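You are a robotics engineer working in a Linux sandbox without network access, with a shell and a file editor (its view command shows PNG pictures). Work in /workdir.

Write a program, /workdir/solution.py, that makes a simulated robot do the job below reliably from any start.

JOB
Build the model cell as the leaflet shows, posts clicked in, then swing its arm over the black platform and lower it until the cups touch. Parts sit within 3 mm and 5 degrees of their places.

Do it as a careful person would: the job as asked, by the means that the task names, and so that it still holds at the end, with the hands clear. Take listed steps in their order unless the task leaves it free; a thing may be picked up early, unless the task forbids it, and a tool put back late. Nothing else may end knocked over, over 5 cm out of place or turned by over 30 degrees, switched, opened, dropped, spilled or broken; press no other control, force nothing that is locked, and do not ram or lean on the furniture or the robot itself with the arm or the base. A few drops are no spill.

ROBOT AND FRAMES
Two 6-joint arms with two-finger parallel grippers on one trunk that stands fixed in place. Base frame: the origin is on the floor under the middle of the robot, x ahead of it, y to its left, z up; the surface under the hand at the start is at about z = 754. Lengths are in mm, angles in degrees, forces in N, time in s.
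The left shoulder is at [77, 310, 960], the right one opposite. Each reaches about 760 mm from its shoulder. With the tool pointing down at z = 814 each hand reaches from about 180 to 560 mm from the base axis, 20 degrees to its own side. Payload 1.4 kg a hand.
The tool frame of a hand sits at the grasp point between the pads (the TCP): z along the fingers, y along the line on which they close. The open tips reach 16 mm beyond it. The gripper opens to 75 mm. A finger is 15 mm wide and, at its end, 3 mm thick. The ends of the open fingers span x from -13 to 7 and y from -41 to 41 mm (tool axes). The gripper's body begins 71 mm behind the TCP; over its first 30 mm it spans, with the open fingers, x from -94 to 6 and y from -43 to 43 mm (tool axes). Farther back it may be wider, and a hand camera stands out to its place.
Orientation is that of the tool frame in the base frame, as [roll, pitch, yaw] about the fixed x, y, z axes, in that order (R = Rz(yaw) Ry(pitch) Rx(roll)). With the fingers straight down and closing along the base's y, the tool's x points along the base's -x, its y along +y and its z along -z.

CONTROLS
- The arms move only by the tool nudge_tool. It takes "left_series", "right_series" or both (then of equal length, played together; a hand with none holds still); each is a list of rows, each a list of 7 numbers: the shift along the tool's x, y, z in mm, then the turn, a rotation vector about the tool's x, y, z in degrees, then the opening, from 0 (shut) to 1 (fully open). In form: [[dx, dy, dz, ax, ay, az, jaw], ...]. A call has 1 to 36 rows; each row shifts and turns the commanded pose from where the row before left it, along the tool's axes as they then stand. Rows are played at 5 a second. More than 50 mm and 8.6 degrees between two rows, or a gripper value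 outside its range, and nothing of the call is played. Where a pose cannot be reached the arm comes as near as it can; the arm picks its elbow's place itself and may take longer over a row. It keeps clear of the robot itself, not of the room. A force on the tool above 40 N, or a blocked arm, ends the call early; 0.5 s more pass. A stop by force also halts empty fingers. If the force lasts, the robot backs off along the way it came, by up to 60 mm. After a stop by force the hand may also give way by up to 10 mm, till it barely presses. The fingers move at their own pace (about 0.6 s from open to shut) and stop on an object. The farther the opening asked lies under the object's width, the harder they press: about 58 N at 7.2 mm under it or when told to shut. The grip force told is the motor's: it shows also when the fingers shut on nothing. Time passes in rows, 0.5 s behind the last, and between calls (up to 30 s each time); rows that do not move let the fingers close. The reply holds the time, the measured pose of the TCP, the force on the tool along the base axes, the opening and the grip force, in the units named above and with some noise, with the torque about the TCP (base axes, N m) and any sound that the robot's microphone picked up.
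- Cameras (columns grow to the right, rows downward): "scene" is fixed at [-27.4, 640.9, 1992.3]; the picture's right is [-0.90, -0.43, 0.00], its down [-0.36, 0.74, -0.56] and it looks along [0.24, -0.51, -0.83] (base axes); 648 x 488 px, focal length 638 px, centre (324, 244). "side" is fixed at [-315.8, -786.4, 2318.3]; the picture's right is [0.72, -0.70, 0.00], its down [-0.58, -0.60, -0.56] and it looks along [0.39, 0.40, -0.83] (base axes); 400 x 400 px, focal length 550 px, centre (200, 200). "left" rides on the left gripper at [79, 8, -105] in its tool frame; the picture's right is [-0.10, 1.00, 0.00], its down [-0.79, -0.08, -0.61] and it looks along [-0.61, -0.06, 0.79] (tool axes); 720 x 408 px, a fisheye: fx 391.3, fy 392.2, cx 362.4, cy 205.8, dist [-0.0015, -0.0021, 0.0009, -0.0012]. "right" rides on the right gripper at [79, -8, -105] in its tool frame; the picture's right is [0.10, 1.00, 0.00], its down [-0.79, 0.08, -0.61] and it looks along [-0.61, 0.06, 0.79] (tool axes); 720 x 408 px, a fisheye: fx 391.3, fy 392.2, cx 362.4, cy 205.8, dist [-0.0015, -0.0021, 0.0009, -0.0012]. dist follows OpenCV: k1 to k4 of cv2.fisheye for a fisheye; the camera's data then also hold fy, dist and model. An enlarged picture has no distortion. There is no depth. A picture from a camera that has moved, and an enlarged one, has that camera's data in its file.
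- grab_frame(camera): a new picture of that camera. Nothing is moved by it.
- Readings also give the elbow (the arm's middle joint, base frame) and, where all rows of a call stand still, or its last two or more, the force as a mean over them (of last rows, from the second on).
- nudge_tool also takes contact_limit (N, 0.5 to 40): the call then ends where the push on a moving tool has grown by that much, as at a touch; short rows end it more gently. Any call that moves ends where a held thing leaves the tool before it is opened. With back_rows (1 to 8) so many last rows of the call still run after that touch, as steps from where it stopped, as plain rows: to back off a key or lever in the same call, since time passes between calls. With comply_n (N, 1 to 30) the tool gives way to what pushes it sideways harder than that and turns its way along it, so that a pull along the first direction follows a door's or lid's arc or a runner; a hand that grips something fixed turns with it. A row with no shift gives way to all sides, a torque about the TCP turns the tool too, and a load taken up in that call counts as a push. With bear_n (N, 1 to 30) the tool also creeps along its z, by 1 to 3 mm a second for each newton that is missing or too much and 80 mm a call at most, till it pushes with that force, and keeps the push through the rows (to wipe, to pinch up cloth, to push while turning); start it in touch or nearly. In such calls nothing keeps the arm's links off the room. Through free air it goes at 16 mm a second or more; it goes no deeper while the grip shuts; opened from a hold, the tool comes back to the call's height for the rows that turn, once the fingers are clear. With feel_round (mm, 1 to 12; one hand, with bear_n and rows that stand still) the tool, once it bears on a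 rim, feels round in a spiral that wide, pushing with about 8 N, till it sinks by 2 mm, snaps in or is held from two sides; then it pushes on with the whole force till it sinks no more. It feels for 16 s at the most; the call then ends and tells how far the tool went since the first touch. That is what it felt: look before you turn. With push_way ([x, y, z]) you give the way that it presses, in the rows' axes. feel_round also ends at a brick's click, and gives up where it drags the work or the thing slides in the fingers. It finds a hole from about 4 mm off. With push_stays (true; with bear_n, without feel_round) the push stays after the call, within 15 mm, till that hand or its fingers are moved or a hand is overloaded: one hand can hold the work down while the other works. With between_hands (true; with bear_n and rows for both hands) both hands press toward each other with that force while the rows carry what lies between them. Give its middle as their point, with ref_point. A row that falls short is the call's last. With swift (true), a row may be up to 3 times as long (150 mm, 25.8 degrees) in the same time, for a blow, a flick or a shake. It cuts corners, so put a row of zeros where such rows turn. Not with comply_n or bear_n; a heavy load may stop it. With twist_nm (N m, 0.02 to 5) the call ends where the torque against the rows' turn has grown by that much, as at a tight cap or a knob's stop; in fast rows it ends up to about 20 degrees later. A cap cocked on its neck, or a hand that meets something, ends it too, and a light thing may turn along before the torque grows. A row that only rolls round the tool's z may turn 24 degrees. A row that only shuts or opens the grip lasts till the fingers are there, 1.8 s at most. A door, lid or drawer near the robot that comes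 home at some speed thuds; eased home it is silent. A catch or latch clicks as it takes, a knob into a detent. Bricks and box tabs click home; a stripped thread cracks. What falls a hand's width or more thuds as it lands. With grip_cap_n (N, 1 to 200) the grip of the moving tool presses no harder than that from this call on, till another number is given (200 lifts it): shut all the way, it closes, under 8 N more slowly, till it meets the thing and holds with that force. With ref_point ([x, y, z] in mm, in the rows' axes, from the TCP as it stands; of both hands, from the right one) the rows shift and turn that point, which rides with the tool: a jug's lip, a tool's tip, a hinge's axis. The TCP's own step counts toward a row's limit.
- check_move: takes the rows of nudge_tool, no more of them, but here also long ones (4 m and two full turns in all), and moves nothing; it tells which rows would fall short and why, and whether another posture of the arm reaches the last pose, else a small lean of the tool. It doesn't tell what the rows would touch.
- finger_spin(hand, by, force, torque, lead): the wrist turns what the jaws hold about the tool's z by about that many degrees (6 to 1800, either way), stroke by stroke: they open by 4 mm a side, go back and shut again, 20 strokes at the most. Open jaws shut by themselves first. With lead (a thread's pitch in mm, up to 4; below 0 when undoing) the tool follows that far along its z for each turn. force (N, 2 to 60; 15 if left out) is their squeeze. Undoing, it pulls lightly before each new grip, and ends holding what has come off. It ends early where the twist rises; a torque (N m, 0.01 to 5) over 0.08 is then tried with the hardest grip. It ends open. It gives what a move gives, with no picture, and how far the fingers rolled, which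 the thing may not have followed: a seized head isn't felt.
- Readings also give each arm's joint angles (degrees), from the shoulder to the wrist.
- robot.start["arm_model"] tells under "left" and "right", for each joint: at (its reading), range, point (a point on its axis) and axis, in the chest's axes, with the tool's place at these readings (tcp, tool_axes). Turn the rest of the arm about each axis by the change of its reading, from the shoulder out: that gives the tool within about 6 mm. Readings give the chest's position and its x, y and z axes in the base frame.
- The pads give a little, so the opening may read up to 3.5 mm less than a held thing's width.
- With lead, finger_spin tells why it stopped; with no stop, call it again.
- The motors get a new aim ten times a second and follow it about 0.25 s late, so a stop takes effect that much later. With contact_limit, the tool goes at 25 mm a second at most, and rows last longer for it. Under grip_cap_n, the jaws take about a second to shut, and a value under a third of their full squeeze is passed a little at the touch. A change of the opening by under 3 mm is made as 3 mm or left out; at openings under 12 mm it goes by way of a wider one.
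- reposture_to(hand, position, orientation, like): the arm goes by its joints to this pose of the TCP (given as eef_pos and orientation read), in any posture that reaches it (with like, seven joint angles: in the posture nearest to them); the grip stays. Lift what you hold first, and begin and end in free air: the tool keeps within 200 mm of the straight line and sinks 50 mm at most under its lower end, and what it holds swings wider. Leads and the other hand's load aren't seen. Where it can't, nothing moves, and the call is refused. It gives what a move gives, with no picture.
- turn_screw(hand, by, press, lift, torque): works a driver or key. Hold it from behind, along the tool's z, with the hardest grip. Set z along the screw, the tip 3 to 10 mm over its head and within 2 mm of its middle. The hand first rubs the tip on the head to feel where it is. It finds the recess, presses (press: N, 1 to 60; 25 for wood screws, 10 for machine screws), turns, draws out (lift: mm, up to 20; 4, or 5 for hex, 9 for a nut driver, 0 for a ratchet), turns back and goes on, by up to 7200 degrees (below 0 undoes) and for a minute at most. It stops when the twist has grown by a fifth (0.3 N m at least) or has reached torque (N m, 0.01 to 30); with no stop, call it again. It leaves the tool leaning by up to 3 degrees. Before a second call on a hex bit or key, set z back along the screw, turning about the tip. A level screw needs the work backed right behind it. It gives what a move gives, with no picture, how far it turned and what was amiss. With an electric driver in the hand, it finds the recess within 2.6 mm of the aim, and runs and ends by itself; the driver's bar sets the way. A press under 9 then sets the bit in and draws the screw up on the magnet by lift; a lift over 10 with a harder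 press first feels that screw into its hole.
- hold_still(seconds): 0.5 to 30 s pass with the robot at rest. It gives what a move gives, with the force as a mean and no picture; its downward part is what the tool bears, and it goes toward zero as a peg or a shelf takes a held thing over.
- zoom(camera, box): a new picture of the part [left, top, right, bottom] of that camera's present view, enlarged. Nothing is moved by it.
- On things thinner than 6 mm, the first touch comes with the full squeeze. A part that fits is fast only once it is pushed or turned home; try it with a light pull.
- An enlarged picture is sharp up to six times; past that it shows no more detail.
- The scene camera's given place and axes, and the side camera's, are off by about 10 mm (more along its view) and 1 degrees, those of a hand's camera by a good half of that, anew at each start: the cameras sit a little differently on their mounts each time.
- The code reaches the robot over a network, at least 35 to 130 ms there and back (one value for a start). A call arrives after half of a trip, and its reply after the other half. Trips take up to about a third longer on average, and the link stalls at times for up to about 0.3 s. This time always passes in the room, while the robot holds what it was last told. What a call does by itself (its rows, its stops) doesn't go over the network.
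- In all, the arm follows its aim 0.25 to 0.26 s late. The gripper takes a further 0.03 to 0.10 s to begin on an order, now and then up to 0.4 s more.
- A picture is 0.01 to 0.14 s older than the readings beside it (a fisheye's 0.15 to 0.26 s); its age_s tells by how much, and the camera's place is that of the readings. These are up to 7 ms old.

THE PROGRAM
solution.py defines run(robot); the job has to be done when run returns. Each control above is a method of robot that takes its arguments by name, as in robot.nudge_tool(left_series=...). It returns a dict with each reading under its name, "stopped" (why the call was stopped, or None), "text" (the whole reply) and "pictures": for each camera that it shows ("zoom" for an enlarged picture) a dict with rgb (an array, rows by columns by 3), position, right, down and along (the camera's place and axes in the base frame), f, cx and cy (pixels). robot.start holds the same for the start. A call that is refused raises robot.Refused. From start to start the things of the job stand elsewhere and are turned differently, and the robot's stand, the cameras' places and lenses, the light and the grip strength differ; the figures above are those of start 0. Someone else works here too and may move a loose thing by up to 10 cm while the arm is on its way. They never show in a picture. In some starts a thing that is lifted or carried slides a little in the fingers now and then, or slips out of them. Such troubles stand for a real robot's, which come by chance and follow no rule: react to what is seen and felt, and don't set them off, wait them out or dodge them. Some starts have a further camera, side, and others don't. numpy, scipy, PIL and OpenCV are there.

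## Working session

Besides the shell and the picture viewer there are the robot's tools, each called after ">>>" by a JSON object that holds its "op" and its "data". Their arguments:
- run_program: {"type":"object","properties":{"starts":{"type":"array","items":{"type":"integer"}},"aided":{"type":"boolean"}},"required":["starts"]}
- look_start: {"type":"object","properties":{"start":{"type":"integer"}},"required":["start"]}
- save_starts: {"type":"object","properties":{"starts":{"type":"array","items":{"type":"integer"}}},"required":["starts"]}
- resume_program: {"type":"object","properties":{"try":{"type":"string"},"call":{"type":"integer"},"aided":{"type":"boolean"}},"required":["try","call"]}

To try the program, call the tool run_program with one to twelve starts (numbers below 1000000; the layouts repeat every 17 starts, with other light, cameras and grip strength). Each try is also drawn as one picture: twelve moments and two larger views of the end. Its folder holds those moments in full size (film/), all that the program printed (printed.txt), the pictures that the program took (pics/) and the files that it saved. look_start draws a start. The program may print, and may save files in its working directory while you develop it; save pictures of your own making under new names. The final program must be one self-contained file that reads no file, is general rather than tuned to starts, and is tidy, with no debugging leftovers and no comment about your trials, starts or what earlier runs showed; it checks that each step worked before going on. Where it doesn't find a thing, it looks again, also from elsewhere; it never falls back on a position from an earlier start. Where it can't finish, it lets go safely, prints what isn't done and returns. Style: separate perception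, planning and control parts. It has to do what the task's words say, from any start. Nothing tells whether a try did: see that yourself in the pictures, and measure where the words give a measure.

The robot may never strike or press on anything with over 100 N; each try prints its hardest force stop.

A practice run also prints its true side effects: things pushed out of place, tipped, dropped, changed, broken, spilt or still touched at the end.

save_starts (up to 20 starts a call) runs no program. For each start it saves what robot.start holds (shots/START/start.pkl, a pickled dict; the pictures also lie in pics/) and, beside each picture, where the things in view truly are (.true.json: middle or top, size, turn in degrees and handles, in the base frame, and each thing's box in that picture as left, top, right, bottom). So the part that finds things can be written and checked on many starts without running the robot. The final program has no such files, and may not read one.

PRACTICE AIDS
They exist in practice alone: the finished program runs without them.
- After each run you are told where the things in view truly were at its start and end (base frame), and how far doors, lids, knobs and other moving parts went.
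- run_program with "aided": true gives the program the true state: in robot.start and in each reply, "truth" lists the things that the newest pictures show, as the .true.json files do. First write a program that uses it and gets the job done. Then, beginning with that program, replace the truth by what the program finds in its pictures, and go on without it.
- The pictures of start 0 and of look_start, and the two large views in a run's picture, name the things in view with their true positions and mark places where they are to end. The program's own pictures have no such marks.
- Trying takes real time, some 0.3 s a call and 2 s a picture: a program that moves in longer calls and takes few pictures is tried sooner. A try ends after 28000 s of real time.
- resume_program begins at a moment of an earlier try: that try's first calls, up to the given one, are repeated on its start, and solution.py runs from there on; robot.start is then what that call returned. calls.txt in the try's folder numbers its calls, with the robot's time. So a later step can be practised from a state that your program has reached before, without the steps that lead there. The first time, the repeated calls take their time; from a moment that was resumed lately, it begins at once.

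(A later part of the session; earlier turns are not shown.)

```bash
cd /workdir && cat src/a_geometry.py src/b_parts.py src/c_vision.py
```

```text
"""Builds the model cell: cheeses on the disc, posts round them, platform in its corners, arm swung and lowered.

Lengths are in mm. Places are given in the cell's frame: its origin lies on the red plate under the
turret's axis, z points up, and the disc lies towards -x and +y. The arms' readings are some degrees
off, so every picture of the plate also calibrates the arm that carries the camera.
"""
from collections import namedtuple
from dataclasses import dataclass
from functools import cached_property
from itertools import product

import cv2
import numpy as np
from scipy.sparse.csgraph import dijkstra
from scipy.spatial.transform import Rotation


class Trouble(Exception):
    """A step that cannot be completed."""


# ---------------------------------------------------------------------------------------------
# Geometry
# ---------------------------------------------------------------------------------------------

UP = np.array([0.0, 0.0, 1.0])
DEG = np.pi / 180


def vec(*values):
    return np.array(values, float)


def norm(v):
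    return float(np.linalg.norm(v))


def unit(v):
    return v / np.maximum(np.linalg.norm(v, axis=-1, keepdims=True), 1e-12)


def level(heading):
    """The horizontal unit vector at a heading in degrees."""
    return vec(np.cos(heading * DEG), np.sin(heading * DEG), 0)


def heading_of(v):
    return float(np.arctan2(v[1], v[0]) / DEG)


def wrap(angle, period=360.0):
    return (angle + period / 2) % period - period / 2


def ramp(x, zero, one):
    return np.clip((x - zero) / (one - zero), 0, 1)


def turn(rotation_vector):
    return cv2.Rodrigues(np.asarray(rotation_vector, float))[0]


def turn_vector(rotation):
    return Rotation.from_matrix(rotation).as_rotvec()


def frame(position=(0, 0, 0), rotation=None):
    pose = np.eye(4)
    pose[:3, 3] = position
    if rotation is not None:
        pose[:3, :3] = rotation
    return pose


def upright(position, heading=0.0):
    return frame(position, turn(UP * heading * DEG))


def inverse(pose):
    return frame(-pose[:3, :3].T @ pose[:3, 3], pose[:3, :3].T)


def carry(pose, points):
    return np.asarray(points, float) @ pose[:3, :3].T + pose[:3, 3]


def nudged(pose, step):
    """The pose turned about its own origin by step[:3] and shifted by step[3:], in the outer axes."""
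    return frame(pose[:3, 3] + step[3:], turn(step[:3]) @ pose[:3, :3])


def shifted(pose, shift):
    return frame(pose[:3, 3] + shift, pose[:3, :3])


def step_between(start, end):
    """The step with which nudged() takes start to end."""
    return np.r_[turn_vector(end[:3, :3] @ start[:3, :3].T), end[:3, 3] - start[:3, 3]]


def poses_between(start, end, shift, angle):
    """Poses on the straight way, at most shift mm and angle degrees apart, without the start."""
    step = step_between(start, end)
    count = int(np.ceil(max(norm(step[3:]) / shift, norm(step[:3]) / (angle * DEG), 1e-9)))
    return [nudged(start, step * k / count) for k in range(1, count + 1)]


def hand_pose(point, heading, lean):
    """A tool pose: fingers down, camera looking along the heading, fingertips leaning forward."""
    return frame(point, turn(UP * heading * DEG) @ turn([0, -lean * DEG, 0]) @ np.diag([-1.0, 1.0, -1.0]))


def spread(*sigmas):
    """The information matrix of independent values with these standard deviations."""
    return np.diag(1 / np.array(sigmas, float) ** 2)


def spread_about(point, axes, turns, shifts):
    """The information on a step of nudged() for a body that turns about a point (from its origin) and shifts along axes."""
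    slopes = np.kron(np.eye(2), axes)
    slopes[3:, :3] = np.cross(axes.T, -point).T
    return np.linalg.inv(slopes @ np.diag(np.r_[np.multiply(turns, DEG), shifts] ** 2) @ slopes.T)


# A box with these half sizes, grown all round by the radius.
Solid = namedtuple("Solid", "pose half radius")


def rod(start, end, radius):
    along = unit(end - start)
    across = np.linalg.svd(along[None])[2][1]
    axes = np.stack([across, np.cross(along, across), along], 1)
    return Solid(frame((start + end) / 2, axes), vec(0, 0, norm(end - start) / 2), radius)


def block(xs, ys, zs, radius=0.0):
    """A box with these bounds, its edges rounded by the radius."""
    low, high = np.array([xs, ys, zs], float).T
    return Solid(frame((low + high) / 2), (high - low) / 2 - radius, radius)


def placed_at(pose, solids):
    return [solid._replace(pose=pose @ solid.pose) for solid in solids]


class Obstacles:
    """Some solids, for asking what they are near to and what they hide."""

    def __init__(self, solids):
        inverses = np.array([inverse(solid.pose) for solid in solids])
        self.rotations, self.shifts = inverses[:, :3, :3].reshape(-1, 3).T, inverses[:, :3, 3]
        self.halves = np.array([solid.half for solid in solids])
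        self.radii = np.array([solid.radius for solid in solids])

    def local(self, points):
        return (points @ self.rotations).reshape(len(points), len(self.radii), 3) + self.shifts

    def gap(self, spheres):
        """The least distance to any of these spheres, given as rows of x, y, z and radius."""
        beyond = np.abs(self.local(spheres[:, :3])) - self.halves
        outside = np.maximum(beyond, 0)
        distances = np.sqrt(np.einsum("ijk,ijk->ij", outside, outside)) + np.minimum(beyond.max(-1), 0)
        return float((distances - self.radii - spheres[:, 3:]).min())

    def hide(self, points, eye):
        """Which of the points cannot be seen from the eye."""
        starts = self.local(points + 1.5 * unit(eye - points))
        ways = self.local(eye[None]) - starts + 1e-9
        bounds = np.sign(ways) * (self.halves + self.radii[:, None])
        enter, leave = ((-bounds - starts) / ways).max(-1), ((bounds - starts) / ways).min(-1)
        return np.any((enter < leave) & (enter < 1) & (leave > 0), 1)


# ---------------------------------------------------------------------------------------------
# The kit's and the hand's dimensions
# ---------------------------------------------------------------------------------------------

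TABLE_Z = -14.0
PLATE = (-154.8, 65.0, -194.8, 184.8)
FOOT_HALF, FOOT_Z = 44.9, 4.0
DISC, DISC_RADIUS = vec(-75, 120, 0), 26.0
HOLE_HEADINGS, HOLE_CIRCLE, HOLE_RADIUS = (0, 120, 240), 33.2, 4.3
HOLES = [DISC + HOLE_CIRCLE * level(heading) for heading in HOLE_HEADINGS]
NEST_HEADING = -127.9
NEST = 150 * level(NEST_HEADING)

CHEESE_HEIGHT, CHEESE_RADIUS, CHEESE_FACE_RADIUS = 30.0, 25.5, 22.8
POST_RADIUS, POST_HEIGHT, POST_CAP, PEG_LENGTH = 5.85, 117.0, 19.4, 10.0
PLATFORM_SIZE = vec(96, 54, 18)
LEAFLET_HALF, LEAFLET_SLOPE = 210.0, (vec(0, 0, TABLE_Z), vec(134, 0, 251))

# The model arm, in its own plane (outward, sideways, up) with the arm raised by RAISED degrees.
RAISED, SWUNG = 35.0, 70.0
SHOULDER, ELBOW, WRIST, CUPS = vec(14, 0, 64), vec(4, 0, 194), vec(121, 0, 150), vec(152, 0, 104)

JAW_SPAN = 75.0
FINGER_REACH = 16.0
# One finger as its camera sees it, in the tool's axes with y counted from its pad: tip, outer and inner edge.
FINGER_TIP = [vec(5.3, 0, 15.4), vec(6.7, 1.2, 13.5)]
FINGER_OUTER = [vec(5.9, 3.2, 13.9), vec(6.2, 7.5, -12.1), vec(8.6, 22.7, -55.3)]
FINGER_INNER = [FINGER_TIP[0], vec(-5.5, 0.1, 15.7), vec(-18.9, 0.2, 1), vec(-46, 1.8, -30.4), vec(-62.1, 3.8, -43)]


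def ring(radius, height, count=72):
    angles = np.linspace(0, 2 * np.pi, count, endpoint=False)
    return np.c_[radius * np.cos(angles), radius * np.sin(angles), np.full(count, height)]


def box_corners(xs, ys, zs):
    return np.array(list(product(xs, ys, zs)), float)


CHEESE_BODY = np.vstack([
    ring(CHEESE_RADIUS - (CHEESE_RADIUS - CHEESE_FACE_RADIUS) * s * s, s * CHEESE_HEIGHT / 2)
    for s in np.linspace(-1, 1, 9)])
POST_BODY = np.vstack([ring(POST_RADIUS, 0), ring(POST_RADIUS, POST_HEIGHT)])
PLATFORM_BODIES = [box_corners((-48, 48), (-27, 27), (3.5, 9))] + [
    box_corners((x - 8, x + 8), (-27, 27), (-9, 3.5)) for x in (-40, 0, 40)]


def model_arm_frames(swing, raised):
    """Poses of the model's turret and of its arm, for angles counted from their end places."""
    turret = upright((0, 0, 0), NEST_HEADING + swing)
    hinge = frame(SHOULDER, turn([0, (RAISED - raised) * DEG, 0])) @ frame(-SHOULDER)
    return turret, turret @ hinge


def model_arm_solids(swing, raised):
    turret, arm = model_arm_frames(swing, raised)
    side = vec(0, 1, 0)
    forearm = unit(WRIST - ELBOW)
    on_turret = [block((-34, 34), (-34, 34), (0, 45), 15), rod(SHOULDER - 14 * side, SHOULDER + 22 * side, 25),
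                 block((-58, -10), (-28, 28), (40, 98), 5)]
    on_arm = [rod(SHOULDER, ELBOW, 15), rod(ELBOW - 8 * side, ELBOW + 8 * side, 23),
              rod(ELBOW - 28 * forearm, ELBOW + 22 * forearm, 19), rod(WRIST, (WRIST + CUPS) / 2, 9),
              rod(CUPS - 20 * side + vec(-8, 0, 12), CUPS + 20 * side + vec(-8, 0, 12), 20),
              rod(WRIST - 6 * side, WRIST + 6 * side, 16), rod(ELBOW, WRIST, 12)]
    return placed_at(turret, on_turret) + placed_at(arm, on_arm)


def leaflet_solid(pose):
    foot, top = LEAFLET_SLOPE
    slope = unit(top - foot)
    sheet = block((0, norm(top - foot)), (-LEAFLET_HALF, LEAFLET_HALF), (-40, 0))
    return placed_at(pose @ frame(foot, np.stack([slope, vec(0, 1, 0), np.cross(slope, (0, 1, 0))], 1)), [sheet])[0]


GROUND = [block((-1500, 1500), (-1500, 1500), (-300, TABLE_Z)), block(PLATE[:2], PLATE[2:], (-100, 0))]
RACK = block((-20, 20), (-30, 30), (-40, 0))
# The beam and the pole of the robot's stand, from the middle of its chest.
STAND = [block((-130, 168), (-430, 430), (-167, -107)), rod(vec(-60, 0, -110), vec(-60, 0, 800), 45)]


def hand_spheres(width):
    """The hand with its fingers this far apart, as rows of x, y, z and radius in the tool's axes."""
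    finger = [(x, thick / 2, z, thick / 2) for z, thick, xs in (
        (13, 5, (4, -4)), (2, 7, (3, -8, -19)), (-12, 9, (2, -15, -32)), (-25, 14, (0, -20, -45)),
        (-40, 19, (-2, -25, -50, -70)), (-55, 24, (-5, -30, -55, -85)), (-70, 24, (-5, -35))) for x in xs]
    spheres = [(x, sign * (y + width / 2), z, radius) for x, y, z, radius in finger for sign in (1, -1)]
    spheres += [(x, y, -86, 17) for x in (-10, -44, -78) for y in (-28, 0, 28)]
    spheres += [(x, y, -77, 8) for x in (0, -88) for y in (-37, 37)]
    spheres += [(-44, 0, z, 31) for z in (-115, -145, -175, -205)] + [(-82, 0, -108, 17)]
    spheres += [(87, 0, -115, 26), (55, 0, -121, 11), (30, 0, -124, 11), (5, 0, -127, 11)]
    return np.array(spheres, float)


# ---------------------------------------------------------------------------------------------
# Perception: pictures, colours and the fitting of outlines
# ---------------------------------------------------------------------------------------------

GAMMA = 2.0


class Colours:
    """Soft colour classes of an array of RGB values, judged against the table's colour in the same picture."""

    def __init__(self, rgb, table):
        self.rgb = rgb
        logs = np.log((rgb + 4) / (table + 4))
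        self.warm = logs[..., 0] - logs[..., 1]
        self.golden = logs[..., 1] - logs[..., 2]
        self.light = rgb.max(-1) / table.max()

    @cached_property
    def red(self):
        return ramp(self.warm - 0.5 * np.maximum(self.golden + 0.14, 0), 0.37, 0.57) * ramp(self.light, 0.15, 0.25)

    @cached_property
    def yellow(self):
        return ramp(self.golden, 0.15, 0.25) * ramp(self.warm, 0.7, 0.55) * ramp(self.light, 0.2, 0.3)

    @cached_property
    def black(self):
        return ramp(self.light, 0.75, 0.55) * ramp(self.warm, 0.5, 0.35) * ramp(self.golden, 0.25, 0.15)

    @cached_property
    def white(self):
        return ramp(self.light, 0.6, 0.8) * ramp(abs(self.warm), 0.25, 0.15) * ramp(self.golden, -0.035, -0.065)

    @cached_property
    def bare(self):
        return ramp(self.light, 0.45, 0.6) * ramp(abs(self.warm), 0.25, 0.15) * ramp(abs(self.golden - 0.05), 0.115, 0.085)


def red_inside(inner, outer):
    return inner.red * (1 - outer.red) * (1 - outer.yellow)


def red_top(inner, outer):
    return inner.red * ramp(outer.warm, 0.25, 0.45) * ramp(outer.rgb[..., 0] / (inner.rgb[..., 0] + 1), 0.9, 0.8)


def dark_on_table(inner, outer):
    return (1 - outer.red) * (1 - outer.yellow) * ramp(inner.rgb[..., 1] / (outer.rgb[..., 1] + 1), 0.8, 0.6)


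def dark_on_red(inner, outer):
    return outer.red * ramp(inner.rgb[..., 0] / (outer.rgb[..., 0] + 1), 0.75, 0.6) * (1 - inner.yellow)


def yellow_inside(inner, outer):
    return inner.yellow * (1 - outer.yellow)


def white_inside(inner, outer):
    return (1 - inner.red) * (1 - inner.yellow) * (1 - outer.white) * ramp(inner.rgb[..., 2] / (outer.rgb[..., 2] + 1), 1.1, 1.3)


def black_inside(inner, outer):
    return inner.black * ramp(inner.light / (outer.light + 0.01), 0.8, 0.6)


class View:
    """A picture with its lens and the camera's pose in the cell's frame."""

    def __init__(self, picture):
        self.linear = cv2.GaussianBlur((picture["rgb"].astype(np.float32) / 255) ** GAMMA, (0, 0), 0.6)
        self.rgb = 255 * self.linear ** (1 / GAMMA)
        self.size = vec(*self.rgb.shape[1::-1])
        self.focal = vec(picture["f"], picture.get("fy", picture["f"]))
        self.centre = vec(picture["cx"], picture["cy"])
        self.fisheye = picture["dist"] if picture.get("model") == "fisheye" else None
        u, _, vt = np.linalg.svd(np.stack([picture["right"], picture["down"], picture["along"]], 1))
        self.told_pose = frame(picture["position"], u @ vt)
        self.pose = self.told_pose
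        self.hidden = np.zeros(self.rgb.shape[:2], np.uint8)

    @cached_property
    def table(self):
        """The table's colour."""
        sample = Colours(self.rgb[::4, ::4], np.full(3, 255.0))
        beige = (sample.golden > 0.05) & (sample.golden < 0.32) & (abs(sample.warm) < 0.25) & (sample.light > 0.3)
        return np.median(sample.rgb[beige], 0) if beige.mean() > 0.03 else vec(150, 142, 123)

    @cached_property
    def colours(self):
        return Colours(self.rgb, self.table)

    def pixels(self, points):
        """Where points given in the camera's axes show."""
        if self.fisheye is None:
            scale = 1 / np.maximum(points[..., 2], 1e-3)
        else:
            radius = np.hypot(points[..., 0], points[..., 1]) + 1e-9
            angle = np.minimum(np.arctan2(radius, points[..., 2]), 1.5)
            scale = angle * np.polyval([*self.fisheye[::-1], 1], angle * angle) / radius
        return points[..., :2] * scale[..., None] * self.focal + self.centre

    def project(self, points):
        return self.pixels(carry(inverse(self.pose), points))

    def shows(self, pixels, margin=3):
        inside = np.all((pixels > margin) & (pixels < self.size - margin), -1)
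        column, row = np.moveaxis(np.clip(pixels, 0, self.size - 1).astype(int), -1, 0)
        return inside & (self.hidden[row, column] == 0)

    def sample(self, image, pixels):
        """Values of an image of this view's size at an array of pixels, rows by columns by 2."""
        pixels = (pixels - 0.5).astype(np.float32)
        return cv2.remap(image, pixels[..., 0], pixels[..., 1], cv2.INTER_LINEAR, borderMode=cv2.BORDER_REPLICATE)


# Points on an outline, the outline's direction there, a direction out of the body, and the colours expected.
Edge = namedtuple("Edge", "points along outward cue")
Fit = namedtuple("Fit", "x information share count")


def straight_edge(start, end, outward, cue, spacing):
    count = max(int(norm(end - start) / spacing), 1)
    points = start + (np.arange(count)[:, None] + 0.5) / count * (end - start)
    return Edge(points, np.tile(unit(end - start), (count, 1)), np.tile(outward, (count, 1)), cue)


def round_edge(middle, radius, cue, count):
    outward = ring(1, 0, count)
    return Edge(middle + radius * outward, np.cross(UP, outward), outward, cue)


def part_of(edge, keep):
    return Edge(edge.points[keep], edge.along[keep], edge.outward[keep], edge.cue)


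def silhouette(bodies, cue, eye, spacing=1.5):
    """The outline of some convex bodies (arrays of corners) as seen from the eye."""
    forward = unit(np.vstack(bodies).mean(0) - eye)
    across = np.linalg.svd(forward[None])[2][1:]

    def flat(points):
        return (1000 * ((points - eye) @ across.T) / ((points - eye) @ forward)[:, None]).astype(np.float32)

    hulls = [body[cv2.convexHull(flat(body), returnPoints=False)[:, 0]] for body in bodies]
    edges = []
    for hull in hulls:
        steps = np.roll(hull, -1, 0) - hull
        ends = np.cumsum(np.linalg.norm(steps, axis=1))
        marks = np.arange(spacing / 2, ends[-1], spacing)
        side = np.searchsorted(ends, marks)
        along = unit(steps[side])
        points = hull[side] + steps[side] - (ends[side] - marks)[:, None] * along
        outward = unit(np.cross(along, points - eye))
        outward *= np.sign(np.sum(outward * (points - hull.mean(0)), 1))[:, None]
        free = np.ones(len(points), bool)
        for other in (flat(h) for h in hulls if h is not hull):
            free &= [cv2.pointPolygonTest(other, tuple(p), False) < 0 for p in flat(points + 0.5 * outward).tolist()]
        edges.append(part_of(Edge(points, along, outward, cue), free))
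    return edges


def match_edge(view, edge, to_camera, reach):
    """Looks up to reach pixels to both sides of an edge's points for the step in colour that it should show.

    Returns the points that were found, their pixels and normals, and how many were looked for.
    """
    local = carry(to_camera, edge.points)
    pixels = view.pixels(local)
    seen = view.shows(pixels, 4) & (local[:, 2] > 20)
    edge, pixels = part_of(edge, seen), pixels[seen]
    if not len(pixels):
        return edge.points, pixels, pixels, 0
    along = unit(view.pixels(carry(to_camera, edge.points + 0.1 * edge.along)) - pixels)
    normal = along[:, ::-1] * (1, -1)
    normal *= np.sign(np.sum(normal * (view.pixels(carry(to_camera, edge.points + 0.1 * edge.outward)) - pixels), 1))[:, None]
    offsets = np.arange(-reach - 3, reach + 3.01, 0.5)
    line = pixels[:, None] + offsets[:, None] * normal[:, None]
    linear = sum(view.sample(view.linear, line + k * along[:, None]) for k in (-1, 0, 1)) / 3
    profile = 255 * linear ** (1 / GAMMA)
    inner, outer = (Colours(part, view.table) for part in (profile[:, 2:-10], profile[:, 10:-2]))
    jump = np.linalg.norm(linear[:, 8:-4] - linear[:, 4:-8], axis=-1) / (view.table.max() / 255) ** GAMMA
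    score = edge.cue(inner, outer) * jump * view.shows(line[:, 6:-6], 2)
    best = np.argmax(score * (1 - 0.6 * (offsets[6:-6] / reach) ** 2), 1)
    rows = np.arange(len(best))
    window = linear[rows[:, None], best[:, None] + np.arange(1, 12)]
    change = unit(window[:, 7] - window[:, 3])
    slope = np.sum(np.diff(window, axis=1) * change[:, None], -1)
    weight = np.maximum(slope - 0.35 * slope[:, 3:7].max(1, keepdims=True), 1e-9)
    offset = offsets[best + 6] + weight @ (np.arange(-4.5, 5) * 0.5) / weight.sum(1)
    found = score[rows, best] > 0.04
    return edge.points[found], (pixels + offset[:, None] * normal)[found], normal[found], len(pixels)


def fit_outline(views, outline, placed, prior, reaches, start=None, noise=1.0):
    """Finds the values x for which a body's outline lies best on the views' edges.

    placed(x, view) is the body's pose in the camera's axes, outline(eye) its edges as seen from
    a point in its own axes, and prior the information with which x is held to zero.
    """
    x = np.zeros(len(prior)) if start is None else np.array(start, float)
    deltas = np.minimum(1e-3 / np.sqrt(np.diag(prior)), 1e-2)
    for reach in reaches:
        matches, sought = [], 0
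        for view in views:
            to_camera = placed(x, view)
            found = [match_edge(view, edge, to_camera, reach) for edge in outline(inverse(to_camera)[:3, 3])]
            matches.append((view, *(np.concatenate([f[k] for f in found]) for k in range(3))))
            sought += sum(f[3] for f in found)

        def misses(values):
            return np.concatenate([np.sum((view.pixels(carry(placed(values, view), points)) - pixels) * normals, 1)
                                   for view, points, pixels, normals in matches])

        miss = misses(x)
        slopes = np.stack([(misses(x + step) - miss) / delta for step, delta in zip(np.diag(deltas), deltas)], 1)
        step = np.zeros_like(x)
        for scale in np.geomspace(reach / 2, max(reach / 8, 0.5), 8):
            weights = 1 / (1 + ((miss + slopes @ step) / scale) ** 2) ** 1.5 / max(noise, scale) ** 2
            information = slopes.T @ (slopes * weights[:, None])
            step = -np.linalg.solve(information + prior, slopes.T @ (weights * miss) + prior @ x)
        x = x + step
    count = int(np.sum(abs(misses(x)) < 1.2))
    return Fit(x, information, count / max(sought, 1), count)


def rectangle_sides(x0, x1, y0, y1, eye):
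    """Each side as start, end, outward direction, and how far outside it the eye is for its height."""
    corners = [vec(x0, y0, 0), vec(x1, y0, 0), vec(x1, y1, 0), vec(x0, y1, 0)]
    for start, end in zip(corners, corners[1:] + corners[:1]):
        along = unit(end - start)
        outward = np.cross(along, UP)
        yield start + 4 * along, end - 4 * along, outward, (eye - start) @ outward / eye[2]


def plate_outline(eye, obstacles):
    """What shows of the plate's edges, the turret's black foot, the disc and the holes."""
    edges = []
    for start, end, outward, slant in rectangle_sides(*PLATE, eye):
        if slant < 0:
            edges.append(straight_edge(start, end, outward, red_inside, 5))
        elif slant > 0.2:
            edges.append(straight_edge(start, end, outward, red_top, 7))
            edges.append(straight_edge(start + TABLE_Z * UP, end + TABLE_Z * UP, outward, dark_on_table, 7))
    for start, end, outward, slant in rectangle_sides(-FOOT_HALF, FOOT_HALF, -FOOT_HALF, FOOT_HALF, eye):
        height = UP * (FOOT_Z if slant < 0 else 0)
        edges.append(straight_edge(start + height, end + height, outward, dark_on_red, 3))
    edges.append(round_edge(DISC, DISC_RADIUS, dark_on_red, 48))
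    edges += [round_edge(hole, HOLE_RADIUS, dark_on_red, 12) for hole in HOLES]
    return [part_of(edge, ~obstacles.hide(edge.points, eye)) for edge in edges]


def cheese_outline(eye):
    return silhouette([CHEESE_BODY], yellow_inside, eye)


def post_outline(eye):
    """The black rod's sides and foot, and its border with the white cap."""
    sides, = silhouette([POST_BODY], black_inside, eye)
    cap = round_edge((POST_HEIGHT - POST_CAP) * UP, POST_RADIUS, white_inside, 48)
    cap = part_of(cap, cap.outward @ unit(eye * (1, 1, 0)) > 0.6)
    return [part_of(sides, sides.points[:, 2] < POST_HEIGHT - POST_CAP - 8), cap._replace(outward=0 * cap.outward - UP)]


def platform_outline(eye):
    return silhouette(PLATFORM_BODIES, black_inside, eye)


def finger_outline(width):
    """The edges of both fingers, in the tool's axes."""
    lines = [(FINGER_TIP, UP, 0.6), (FINGER_OUTER, vec(0, 1, 0), 2), (FINGER_INNER, vec(0, -1, 0), 2)]
    edges = []
    for (line, outward, spacing), mirror in product(lines, (vec(1, 1, 1), vec(1, -1, 1))):
        corners = (np.array(line) + vec(0, width / 2, 0)) * mirror
        for start, end in zip(corners, corners[1:]):
            trim = 0.1 * (end - start)
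            edges.append(straight_edge(start + trim, end - trim, outward * mirror, black_inside, spacing))
    return edges


def find_mount(view, told_mount):
    """The camera's true pose on the hand, from the open fingers in its picture, or None."""
    edges = finger_outline(JAW_SPAN)
    fits = [fit_outline([view], lambda eye: edges, lambda x, _: inverse(nudged(told_mount, x)),
                        spread(0.007, 0.007, 0.007, 6, 6, 6), (36, 24, 12, 6, 3, 3), np.r_[0, 0, 0, shift])
            for shift in (vec(0, 0, 0), 10 * told_mount[:3, 2], -10 * told_mount[:3, 2], vec(0, 8, 0), vec(0, -8, 0))]
    best = max(fits, key=lambda fit: fit.count)
    return nudged(told_mount, best.x) if best.share > 0.55 else None


def hide_hand(view, mount, width):
    """Marks the pixels that the hand itself covers."""
    finger = np.array([*FINGER_TIP, *FINGER_OUTER, vec(9, 25, -72), *FINGER_INNER[1:], vec(-95, 4, -50), vec(-95, 25, -72)])
    finger += vec(0, width / 2, 0)
    pad = np.array([*FINGER_TIP, *FINGER_OUTER[:2], *FINGER_INNER[1:3]]) + vec(0, width / 2, 0)
    blade = finger[[3, 4, 5, 7, 8, 9, 10, 11]]
    rail = box_corners((-94, 9), (-62, 62), (-95, -62))
    for body in (pad, blade, pad * (1, -1, 1), blade * (1, -1, 1), rail):
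        lines = np.concatenate([np.linspace(a, b, 8) for a, b in product(body, body)])
        local = carry(inverse(mount), lines)
        flat = (local[:, :2] / np.maximum(local[:, 2:], 5)).astype(np.float32)
        hull = local[cv2.convexHull(flat, returnPoints=False)[:, 0]]
        rim = np.concatenate([np.linspace(a, b, 12) for a, b in zip(hull, np.roll(hull, -1, 0))])
        cv2.fillPoly(view.hidden, [np.round(np.clip(view.pixels(rim), -3000, 3000)).astype(np.int32)], 1)
    grow = 2 * int(view.focal[0] / 130) + 1
    view.hidden = cv2.dilate(view.hidden, np.ones((grow, grow), np.uint8))
```

```bash
cd /workdir && cat src/d_finding.py src/e_kinematics.py
```

```text
# ---------------------------------------------------------------------------------------------
# Perception: finding the things
# ---------------------------------------------------------------------------------------------

class Floor:
    """A grid of places on the table, on which pictures vote for where an upright thing stands."""

    def __init__(self, middle, half_x, half_y, step=4.0):
        self.step = step
        xs, ys = (np.arange(-half, half + 1, step) for half in (half_x, half_y))
        self.places = np.stack(np.meshgrid(xs + middle[0], ys + middle[1], [0.0], indexing="ij"), -1)[:, :, 0]
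        self.slices = {}

    def share(self, view, colour, points, heading=0.0):
        """For each place, what share of these level points of a thing there shows in this colour."""
        key = (id(view), colour, points[0, 2])
        if key not in self.slices:
            pixels = view.project(self.places + points[0, 2] * UP)
            self.slices[key] = view.sample(getattr(view.colours, colour).astype(np.float32), pixels) * view.shows(pixels)
        cells = np.round(carry(upright((0, 0, 0), heading), points)[:, :2] / self.step).astype(int)
        reach = np.abs(cells).max()
        kernel = np.zeros((2 * reach + 1, 2 * reach + 1), np.float32)
        np.add.at(kernel, tuple((cells + reach).T), 1 / len(cells))
        return cv2.filter2D(self.slices[key], -1, kernel, borderType=cv2.BORDER_CONSTANT)

    def best(self, votes, least, apart=50, headings=(0,), count=1):
        """The poses with the most votes, best first; votes(heading) gives them for each place."""
        scores = np.stack([votes(heading) for heading in headings])
        poses = []
        while len(poses) < count and scores.max() > least:
            k, row, column = np.unravel_index(scores.argmax(), scores.shape)
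            poses.append(upright(self.places[row, column], headings[k]))
            scores[:, np.linalg.norm(self.places - self.places[row, column], axis=-1) < apart] = -np.inf
        return poses


def patch(xs, ys, height, spacing=4.0):
    """Level points that fill a rectangle."""
    return box_corners(*(np.arange(low, high + 0.1, spacing) for low, high in (xs, ys)), [height])


def border(xs, ys, height):
    """Level points round a rectangle."""
    points = patch(xs, ys, height)
    return points[np.any((points == points.min(0)) | (points == points.max(0)), 1, where=[True, True, False])]


def spot_plate(views, floor, headings):
    """Roughly where the red plate lies, with its black foot and disc."""
    x0, x1, y0, y1 = PLATE
    red = border((x0 + 12, x1 - 12), (y0 + 12, y1 - 12), 0)
    around = border((x0 - 24, x1 + 24), (y0 - 24, y1 + 24), 0)
    marks = np.vstack([DISC + ring(14, 0, 24), patch((-32, 32), (-32, 32), 0, 16)])

    def votes(heading):
        return sum(floor.share(view, "red", red, heading)
                   * (floor.share(view, "bare", around, heading) + 0.5 - 0.5 * floor.share(view, "red", marks, heading))
                   for view in views)

    return floor.best(votes, 0.1, headings=headings)


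def spot_cheeses(views, floor, count):
    """Places where a cheese may lie."""
    height = TABLE_Z + CHEESE_HEIGHT / 2
    inside, around = np.vstack([ring(r, height, r) for r in (8, 16, 22)]), ring(44, height)
    votes = sum(floor.share(view, "yellow", inside) * (floor.share(view, "bare", around) + 0.2)
                - 0.7 * floor.share(view, "bare", inside) for view in views)
    return [shifted(pose, height * UP) for pose in floor.best(lambda _: votes, 0.3, 45, count=count)]


def spot_platforms(views, floor, count):
    """Poses in which the platform may lie."""
    top = TABLE_Z + PLATFORM_SIZE[2]
    inside, around = patch((-44, 44), (-24, 24), top), border((-60, 60), (-40, 40), top - 5)

    def votes(heading):
        return sum((floor.share(view, "black", inside, heading) * floor.share(view, "bare", around, heading)) ** 2
                   - 0.5 * floor.share(view, "bare", inside, heading) for view in views)

    return [shifted(pose, (top - PLATFORM_SIZE[2] / 2) * UP)
            for pose in floor.best(votes, 0.25, 70, np.arange(0, 180, 10), count)]


def spot_posts(views, floor, count):
    """Places of upright posts: black rods under white caps."""
    def votes_of(view):
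        heights = np.arange(15, POST_HEIGHT - POST_CAP, 15)
        rod = np.mean([floor.share(view, "black", ring(2, z, 8)) - floor.share(view, "black", ring(16, z, 16))
                       for z in heights], 0)
        cap = floor.share(view, "white", ring(2, POST_HEIGHT - POST_CAP / 2, 8))
        return np.maximum(rod, 0) * (0.3 + cap)

    votes = sum(cv2.dilate(votes_of(view), np.ones((3, 3))) + votes_of(view) for view in views)
    return floor.best(lambda _: votes, 0.5, 25, count=count)


def spot_leaflet(views, floor):
    """The middle of the leaflet's lower edge, with x pointing the way that it leans."""
    half = LEAFLET_HALF
    face = [patch((x, x), (-half + 10, half - 10), z) for x, _, z in np.linspace(*LEAFLET_SLOPE, 30)[[1, 10, 19, 28]]]
    ends = [box_corners([row[0, 0]], (-half - 12, half + 12), [row[0, 2]]) for row in face]
    before = patch((-20, -8), (-half, half), TABLE_Z)

    def votes(heading):
        return sum(np.mean([floor.share(view, "white", row, heading) - floor.share(view, "bare", row, heading)
                            - 0.3 * floor.share(view, "white", end, heading) for row, end in zip(face, ends)], 0)
                   + 0.5 * (floor.share(view, "bare", before, heading) - floor.share(view, "white", before, heading))
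                   for view in views)

    return floor.best(votes, 0.3, headings=np.arange(-40, 41, 4))


@dataclass(eq=False)
class Kind:
    """A kind of part: how it is found, what room it takes and how it is gripped."""
    name: str
    count: int
    spot: callable
    outline: callable
    corners: np.ndarray
    solid: Solid
    spheres: np.ndarray
    period: float  # it looks the same after a turn by this angle
    width: float
    opening: float
    hold: float  # the height of the pads' middle in its own axes
    depth: float  # how far the fingertips reach below that
    lift: float
    play: tuple  # how far it may turn and shift between the pads, in its own axes


CHEESE = Kind("cheese", 3, spot_cheeses, cheese_outline, CHEESE_BODY, block((-25, 25), (-25, 25), (-15, 15), 9),
              np.c_[ring(11, 0, 6), np.full(6, 15)], 15, 2 * CHEESE_RADIUS, JAW_SPAN, 0, 12, 50,
              ((0.5, 0.3, 0.1), (3, 0.7, 3)))
POST = Kind("post", 3, spot_posts, post_outline, POST_BODY,
            block((-6, 6), (-6, 6), (-PEG_LENGTH, POST_HEIGHT), 5), np.array([(0, 0, z, 6) for z in range(-4, 100, 10)]),
            15, 2 * POST_RADIUS, 32, POST_HEIGHT - 10, 12, 40, ((0.7, 3, 0.1), (0.8, 0.8, 2.5)))
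PLATFORM = Kind("platform", 1, spot_platforms, platform_outline, np.vstack(PLATFORM_BODIES),
                block((-48, 48), (-27, 27), (-9, 9)),
                np.c_[box_corners((-41, -14, 14, 41), (-20, 0, 20), [0]), np.full(12, 9)], 180, 54, JAW_SPAN, 3, 9, 50,
                ((0.5, 1.5, 0.7), (2, 0.8, 2)))


@dataclass(eq=False)
class Thing:
    kind: Kind
    pose: np.ndarray
    built: bool = False

    @property
    def place(self):
        return self.pose[:3, 3]


def locate_camera(view, expected, covariance, obstacles):
    """Sets the view's pose by the plate and returns the fit, or None where too little of the plate is found."""
    blur = view.focal[0] * np.sqrt(covariance[:3, :3].trace() + covariance[3:, 3:].trace() / expected[2, 3] ** 2)
    view.pose = expected
    starts = [np.zeros(6)]
    if blur > 12:
        starts += [step_between(expected, inverse(plate) @ expected)
                   for plate in spot_plate([view], Floor((0, 0), 330, 380), np.arange(-12, 13, 3))]
    reaches = [reach for reach in (30, 20, 12) if reach < 2 * blur] + [8, 5, 3, 3]
    fits = [fit_outline([view], lambda eye: plate_outline(eye, obstacles), lambda x, _: inverse(nudged(expected, x)),
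                        np.linalg.inv(2 * covariance), reaches, start) for start in starts]
    fit = max(fits, key=lambda fit: fit.count)
    if fit.count < (100 if blur > 12 else 20) or fit.share < 0.4:
        return None
    view.pose = nudged(expected, fit.x)
    return fit


def measure(views, kind, guess, prior, obstacles, starts=(np.zeros(6),), noise=1.0):
    """Fits a part's outline near a guess of its pose; returns the pose and the fit."""
    def outline(eye):
        return [part_of(edge, ~obstacles.hide(carry(guess, edge.points), carry(guess, eye))) for edge in kind.outline(eye)]

    pixels = max(view.focal[0] / norm(view.pose[:3, 3] - guess[:3, 3]) for view in views)
    widest = np.clip(2.5 * pixels * np.sqrt(np.linalg.inv(prior)[3:, 3:].diagonal().max()), 6, 40)
    reaches = [*np.geomspace(widest, 4, 4).round(), 3]
    fits = [fit_outline(views, outline, lambda x, view: inverse(view.pose) @ nudged(guess, x), prior, reaches, start, noise)
            for start in starts]
    fit = max(fits, key=lambda fit: fit.count)
    return nudged(guess, fit.x), fit


class Bench:
    """What is known of the things on the table."""

    def __init__(self):
        self.things = []
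        self.fixtures = []
        self.mistaken = []
        self.swing, self.raised = SWUNG, RAISED

    def solids(self, but=None):
        parts = [placed_at(thing.pose, [thing.kind.solid])[0] for thing in self.things if thing is not but]
        return parts + self.fixtures + model_arm_solids(self.swing, self.raised)

    def loose(self, kind):
        return [thing for thing in self.things if thing.kind is kind and not thing.built]

    def take_stock(self, views):
        """Forgets loose parts where the views show bare table, and adds those that they show instead."""
        def gone(thing):
            points = carry(thing.pose, thing.kind.spheres[:, :3])
            return any(np.mean(view.sample(view.colours.bare, pixels[None]) * view.shows(pixels)) > 0.8
                       for view, pixels in ((view, view.project(points)) for view in views))

        self.things = [thing for thing in self.things if thing.built or not gone(thing)]
        for view, thing in product(views, self.things):
            if thing.built:
                rim = view.project(carry(thing.pose, thing.kind.corners))
                cv2.fillConvexPoly(view.hidden, cv2.convexHull(np.clip(rim, -3000, 3000).astype(np.int32)), 1)
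        floor = Floor((0, 0), 380, 680)
        for kind in (CHEESE, POST, PLATFORM):
            known = [thing for thing in self.things if thing.kind is kind]
            for pose in kind.spot(views, floor, kind.count + 3) if len(known) < kind.count else ():
                taken = known + [thing for thing in self.mistaken if thing.kind is kind]
                if len(known) < kind.count and all(norm((pose[:3, 3] - thing.place)[:2]) > 35 for thing in taken):
                    known.append(Thing(kind, pose))
                    self.things.append(known[-1])


# ---------------------------------------------------------------------------------------------
# The arms: kinematics, and their calibration from pictures of the plate
# ---------------------------------------------------------------------------------------------

Posture = namedtuple("Posture", "tool axes points")


class Chain:
    """An arm's six joints in the robot's base frame, with angles in radians."""

    def __init__(self, model, chest):
        joints = [k for k, (low, high) in enumerate(model["range"]) if high > low]
        self.home = np.array(model["at"])[joints] * DEG
        self.limits = np.array(model["range"])[joints].T * DEG
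        self.axes = unit(np.array(model["axis"], float)[joints])
        self.points = np.array(model["point"])[joints] + chest
        u, _, vt = np.linalg.svd(np.array(model["tool_axes"]).T)
        self.tool = frame(np.array(model["tcp"]) + chest, u @ vt)

    def posture(self, angles):
        rotation, shift, axes, points = np.eye(3), np.zeros(3), [], []
        for axis, point, angle in zip(self.axes, self.points, angles - self.home):
            axes.append(rotation @ axis)
            points.append(rotation @ point + shift)
            rotation = rotation @ turn(axis * angle)
            shift = points[-1] - rotation @ point
        return Posture(frame(shift, rotation) @ self.tool, np.array(axes), np.array(points))

    def solve(self, tool, near):
        """The angles, found from a posture near them, that give this tool pose, or None."""
        angles = np.array(near, float)
        scale = vec(200, 200, 200, 1, 1, 1)
        for _ in range(25):
            posture = self.posture(angles)
            miss = step_between(posture.tool, tool) * scale
            if norm(miss) < 0.01:
                return angles
            slopes = joint_slopes(posture.axes, posture.points, posture.tool[:3, 3]) * scale[:, None]
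            step = np.linalg.solve(slopes.T @ slopes + 4 * np.eye(6), slopes.T @ miss)
            angles = np.clip(angles + step * min(1, 0.5 / norm(step)), self.limits[0] - 0.2, self.limits[1] + 0.2)
        return None


def joint_slopes(axes, points, origin):
    """How a frame at the origin turns and shifts for each joint's turn, 6 by 6."""
    return np.vstack([axes.T, np.cross(axes, origin - points).T])


class Calibration:
    """Tells where the tool truly is in the cell's frame, from the angles that the motors read.

    Its values are the pose of the arm's foot, each joint's zero, the sag of three joints under the
    arm's weight, and a last correction of the tool.
    """

    SIGMAS = np.r_[[0.8 * DEG] * 3, [15] * 3, [2.5 * DEG] * 6, [0.3 * DEG] * 3, [0.3 * DEG] * 3, [0.7] * 3]
    PLAY = np.diag(np.r_[[0.12 * DEG] * 3, [0.6] * 3] ** 2)

    def __init__(self, chain, base, mount):
        self.chain, self.first_base, self.mount = chain, base, mount
        self.values = np.zeros(len(self.SIGMAS))
        self.covariance = np.diag(self.SIGMAS ** 2)
        self.sightings = []

    @property
    def base(self):
        foot = frame(self.chain.points[0])
        return nudged(self.first_base @ foot, self.values[:6]) @ inverse(foot)

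    def loads(self, angles):
        """The torques of the arm's weight on the shoulder, the elbow and the wrist, in N m."""
        tool, axes, points = self.chain.posture(angles)
        middles = np.array([points[1:3].mean(0), points[2:4].mean(0), carry(tool, (-40, 0, -140))])
        moments = np.cross(middles[None] - points[1:4, None], -UP) * vec(0.012, 0.010, 0.015)[:, None]
        return np.sum(axes[1:4] * np.sum(moments * np.triu(np.ones((3, 3)))[..., None], 1), 1)

    def bend(self, angles):
        return self.values[6:12] + np.r_[0, self.values[12:15] * self.loads(angles), 0, 0]

    def posture(self, angles):
        """The true posture in the cell's frame."""
        tool, axes, points = self.chain.posture(angles + self.bend(angles))
        base = self.base
        return Posture(base @ tool @ nudged(np.eye(4), self.values[15:]), axes @ base[:3, :3].T, carry(base, points))

    def solve(self, tool, near):
        """The angles that the motors read when the tool truly has this pose, or None."""
        true = self.chain.solve(inverse(self.base) @ tool @ inverse(nudged(np.eye(4), self.values[15:])), near)
        return None if true is None else true - self.bend(true - self.bend(true))

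    def camera(self, angles):
        """The camera's pose, and its slopes with respect to the values."""
        tool, axes, points = self.posture(angles)
        pose = tool @ self.mount
        joints = joint_slopes(axes, points, pose[:3, 3])
        foot, hand = (np.hstack([joint_slopes(rotation.T, origin, pose[:3, 3]), np.vstack([np.zeros((3, 3)), rotation])])
                      for rotation, origin in ((np.eye(3), points[0]), (tool[:3, :3], tool[:3, 3])))
        return pose, np.hstack([foot, joints, joints[:, 1:4] * self.loads(angles), hand])

    def expected_camera(self, angles):
        """The camera's pose and its covariance."""
        pose, slopes = self.camera(angles)
        return pose, slopes @ self.covariance @ slopes.T + self.PLAY

    def learn(self, angles, camera, information):
        """Takes in a camera pose that was seen; it replaces an earlier one from much the same posture."""
        weight = np.linalg.solve(np.eye(6) + information @ self.PLAY, information)
        self.sightings = [s for s in self.sightings if np.abs(s[0] - angles).max() > 3 * DEG] + [(angles, camera, weight)]
        for _ in range(3 if len(self.sightings) < 4 else 1):
            normal, pull = np.diag(self.SIGMAS ** -2), -self.values / self.SIGMAS ** 2
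            for at, seen, weight in self.sightings:
                pose, slopes = self.camera(at)
                normal += slopes.T @ weight @ slopes
                pull += slopes.T @ weight @ step_between(pose, seen)
            self.covariance = np.linalg.inv(normal)
            self.values = self.values + self.covariance @ pull
```

```bash
cd /workdir && cat src/f_planning.py src/g_control.py
```

```text
# ---------------------------------------------------------------------------------------------
# Planning: hand poses, and free ways between them
# ---------------------------------------------------------------------------------------------

TRAVEL_MARGIN = 28.0
JOINT_MARGIN = 3 * DEG
MARKS = np.array([(0, 0, 60), (90, 0, -110), (-44, 0, -230)], float)


def grip_on(kind, lean):
    """The tool's pose in the axes of a part that it holds with this lean."""
    depth = kind.depth - 5.5 * abs(np.sin(lean * DEG))
    tip = vec(-depth * np.tan((24 - lean) * DEG), 0, kind.hold - depth)
    return hand_pose(tip, 0, lean) @ frame((0, 0, -FINGER_TIP[0][2]))


def backed_off(tool, distance):
    """The tool drawn back between straight up and its own axis, so that its camera sees where it was."""
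    return shifted(tool, distance * unit(UP - tool[:3, 2]))


def looking_at(point, heading, lean, distance):
    """A tool pose whose camera sees the point above the fingertips."""
    return hand_pose(point, heading, lean) @ frame(-distance * vec(-0.45, 0, 0.89) - vec(79, 0, -105))


def link_spheres(posture):
    """The wrist's motors, the forearm and the elbow."""
    _, _, elbow, wrist, motor, _ = posture.points
    ahead = unit(wrist - elbow)
    above = np.cross(ahead, posture.axes[2])
    spheres = [(*motor + 15 * unit(motor - posture.points[5] + posture.tool[:3, 2] * 35), 45), (*wrist, 42), (*elbow, 60)]
    return np.array(spheres + [(*elbow + k * (wrist - elbow) + 55 * (1 - k) * above, 42) for k in (0.25, 0.5, 0.75)])


def arm_solids(posture):
    """A whole arm, as an obstacle for the other."""
    tool, _, points = posture
    return [rod(points[0], points[2], 55), rod(points[2], points[3], 65), rod(points[4], carry(tool, (-40, 0, -40)), 70),
            rod(carry(tool, (0, 0, -120)), carry(tool, (87, 0, -115)), 26)]


class Planner:
    """Judges postures of one arm among fixed solids, with its fingers so far apart and these spheres in its hand."""

    def __init__(self, calibration, solids, width, load=()):
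        self.calibration = calibration
        self.things, self.ground = Obstacles(solids), Obstacles(GROUND)
        self.spheres = np.vstack([hand_spheres(width), np.reshape(load, (-1, 4))])
        self.limits = calibration.chain.limits + [[JOINT_MARGIN], [-JOINT_MARGIN]]

    def reach(self, tool, near=None):
        """The joint angles for a tool pose, or None."""
        if near is None:
            chain = self.calibration.chain
            bearing = heading_of(carry(inverse(self.calibration.base), tool[:3, 3]) - chain.points[0])
            near = vec(bearing * chain.axes[0, 2], 35, 80, 55, 90, 0) * DEG
        angles = self.calibration.solve(tool, near)
        return angles if angles is not None and np.all((angles > self.limits[0]) & (angles < self.limits[1])) else None

    def clearance(self, angles, working=False):
        """The least gap between the arm and anything else; at work, fingertips and load may come near the ground."""
        posture = self.calibration.posture(angles)
        hand = np.c_[carry(posture.tool, self.spheres[:, :3]), self.spheres[:, 3]]
        upper_arm = Obstacles([rod(posture.points[0] - 60 * UP, posture.points[2], 48)])
        return min(self.things.gap(np.vstack([hand, link_spheres(posture)])), upper_arm.gap(hand),
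                   self.ground.gap(hand[self.spheres[:, 2] < -30] if working else hand))

    def room(self, tools):
        """The least clearance at work in a row of tool poses, or None if one is out of reach."""
        angles, gaps = None, []
        for tool in tools:
            angles = self.reach(tool, angles)
            if angles is None:
                return None
            gaps.append(self.clearance(angles, working=True))
        return min(gaps)

    def marks(self, angles):
        return carry(self.calibration.posture(angles).tool, MARKS)

    def route(self, start, goal):
        """Postures that lead from start to goal; near these two the way may be as tight as they are."""
        ends = [(self.marks(angles), self.clearance(angles)) for angles in (start, goal)]

        def spare(angles):
            marks = self.marks(angles)
            allowed = [gap - 2 + 0.2 * np.linalg.norm(marks - at, axis=1).max() for at, gap in ends]
            return self.clearance(angles) - min(TRAVEL_MARGIN, *allowed)

        def free(a, b):
            length = 1.3 * np.linalg.norm(self.marks(a) - self.marks(b), axis=1).max() + 1
            done = 0
            while done < length:
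                gap = spare(a + (b - a) * done / length)
                if gap < 0:
                    return False
                done += max(gap, 8)
            return True

        nodes, verdicts, random = [start, goal], {}, np.random.default_rng(0)
        for scatter in (0.3, 0.5, 0.8, 1.0, 1.0, 1.3, 1.3):
            marks = np.array([self.marks(angles) for angles in nodes])
            lengths = np.linalg.norm(marks[:, None] - marks, axis=-1).mean(-1) + 40
            while True:
                for (a, b), passable in verdicts.items():
                    if not passable:
                        lengths[a, b] = lengths[b, a] = 0
                distances, before = dijkstra(lengths, indices=1, return_predecessors=True)
                if np.isinf(distances[0]) or len(verdicts) > 12 * len(nodes):
                    break
                way = [0]
                while way[-1] != 1:
                    way.append(before[way[-1]])
                for a, b in zip(way, way[1:]):
                    if (a, b) not in verdicts:
                        verdicts[a, b] = free(nodes[a], nodes[b])
                    if not verdicts[a, b]:
                        break
                else:
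                    return [nodes[k] for k in way]
            for share in np.clip(random.uniform(-0.3, 1.3, 90), 0, 1):
                noise = scatter * random.normal(0, vec(16, 16, 20, 18, 12, 20) * DEG)
                angles = np.clip(start + share * (goal - start) + noise, *self.limits)
                if spare(angles) > 4:
                    nodes.append(angles)
        raise Trouble("no free way for the hand")


# ---------------------------------------------------------------------------------------------
# Control: one arm with its gripper and camera
# ---------------------------------------------------------------------------------------------

MOST_LEAD = 4.0


class Halted(Trouble):
    """A move that the robot stopped early."""


@dataclass
class Load:
    """A held part, with its pose in the tool's axes as it was gripped and as it was last seen."""
    kind: Kind
    gripped: np.ndarray
    pose: np.ndarray


class Arm:
    """An arm with soft joints: it comes to rest some millimetres from its aim, which corrections make up for."""

    def __init__(self, robot, side, base, view):
        self.robot, self.side = robot, side
        self.chest = frame(robot.start["chest position"])
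        self.chain = Chain(robot.start["arm_model"][side], self.chest[:3, 3])
        self.told_mount = inverse(self.chain.tool) @ view.told_pose
        mount = find_mount(view, self.told_mount)
        self.calibration = Calibration(self.chain, base, self.told_mount if mount is None else mount)
        self.angles, self.aim = self.chain.home, self.chain.tool
        self.opening, self.width = JAW_SPAN, robot.start[side + "_grip_width"]
        self.load = None
        self.reply = robot.start

    @property
    def posture(self):
        return self.calibration.posture(self.angles)

    @property
    def tool(self):
        return self.posture.tool

    @property
    def aimed(self):
        """The true pose that the present command stands for."""
        return self.calibration.posture(self.chain.solve(self.aim, self.angles)).tool

    @property
    def snapped(self):
        return any(line.startswith("heard") and ("snap" in line or "click" in line) for line in self.reply["text"].splitlines())

    @property
    def reading(self):
        return self.chain.posture(self.angles).tool

    @property
    def foot(self):
        return self.posture.points[0]

    @property
    def force(self):
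        return self.calibration.base[:3, :3] @ self.reply[self.side + "_force"]

    def read(self, pose):
        angles = self.chain.solve(pose, self.angles)
        if angles is None:
            angles = np.delete(self.reply[self.side + "_joint angles"], 2) * DEG
        self.angles = angles

    def play(self, aims, rest=2, **options):
        """Commands these poses, one a row; returns whether they were all played."""
        aims = [self.aim, *aims]
        steps = [inverse(a) @ b for a, b in zip(aims, aims[1:])] + [np.eye(4)] * rest
        rows = [[*step[:3, 3].tolist(), *(turn_vector(step[:3, :3]) / DEG).tolist(), self.opening / JAW_SPAN] for step in steps]
        self.aim = aims[-1]
        for first in range(0, len(rows), 36):
            self.reply = self.robot.nudge_tool(**{self.side + "_series": rows[first:first + 36]}, **options)
            turned = Rotation.from_euler("xyz", self.reply[self.side + "_orientation"], degrees=True)
            self.read(frame(self.reply[self.side + "_eef_pos"], turned.as_matrix()))
            self.width = self.reply[self.side + "_grip_width"]
            if self.reply["stopped"] or "out of reach" in self.reply["text"]:
                self.aim = self.reading
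                return False
        return True

    def go(self, aims, rest=2):
        if not self.play(aims, rest):
            raise Halted(f"the {self.side} arm did not get through its move")

    def follow(self, route):
        """Travels through a list of postures."""
        aims = [self.aim]
        for a, b in zip(route, route[1:]):
            count = len(poses_between(aims[-1], self.chain.posture(b).tool, 30, 6.5))
            for angles in np.linspace(a, b, count + 1)[1:]:
                aims += poses_between(aims[-1], self.chain.posture(angles).tool, 45, 8)
            aims.append(aims[-1])
        self.go(aims[1:], rest=1)

    def aim_for(self, tool):
        """What the readings are when the tool truly has this pose."""
        angles = self.calibration.solve(tool, self.angles)
        if angles is None:
            raise Trouble("a pose is out of reach")
        return self.chain.posture(angles).tool

    def move(self, *tools, step=15):
        """Goes on straight lines through true tool poses."""
        aims = [self.aim]
        for tool in tools:
            aims += poses_between(aims[-1], self.aim_for(tool), step, 4)
        self.go(aims[1:])

    def correct(self, tool):
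        """Shifts the command by what the arm falls short of a near pose, but never far beyond that pose."""
        wanted = self.aim_for(tool)
        lead = self.aim[:3, 3] - self.reading[:3, 3]
        aim = shifted(wanted, lead * min(1, MOST_LEAD / (norm(lead) + 1e-9)))
        self.go(poses_between(self.aim, aim, max(norm(step_between(self.aim, aim)[3:]) / 2.9, 0.5), 4))

    def settle(self, tool, tolerance, rounds=4):
        """Corrects until the tool is within the tolerance (in x, y and z) of a pose; returns whether it is."""
        for left in range(rounds, -1, -1):
            if norm((self.tool[:3, 3] - tool[:3, 3]) / tolerance) < 1:
                return True
            if left:
                self.correct(tool)
        return False

    def set_fingers(self, opening):
        self.opening = float(np.clip(opening, 0, JAW_SPAN))
        self.play([], rest=1)

    def look(self, solids):
        """A picture from the hand's camera, placed by the plate where that shows."""
        return self.place_view(View(self.robot.grab_frame(camera=self.side)["pictures"][self.side]), solids)

    def place_view(self, view, solids):
        self.read(view.told_pose @ inverse(self.told_mount))
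        hide_hand(view, self.calibration.mount, self.width)
        if self.load:
            solids = solids + placed_at(self.tool @ self.load.pose, [self.load.kind.solid])
        fit = locate_camera(view, *self.calibration.expected_camera(self.angles), Obstacles(solids))
        if fit:
            self.calibration.learn(self.angles, view.pose, fit.information)
        return view
```

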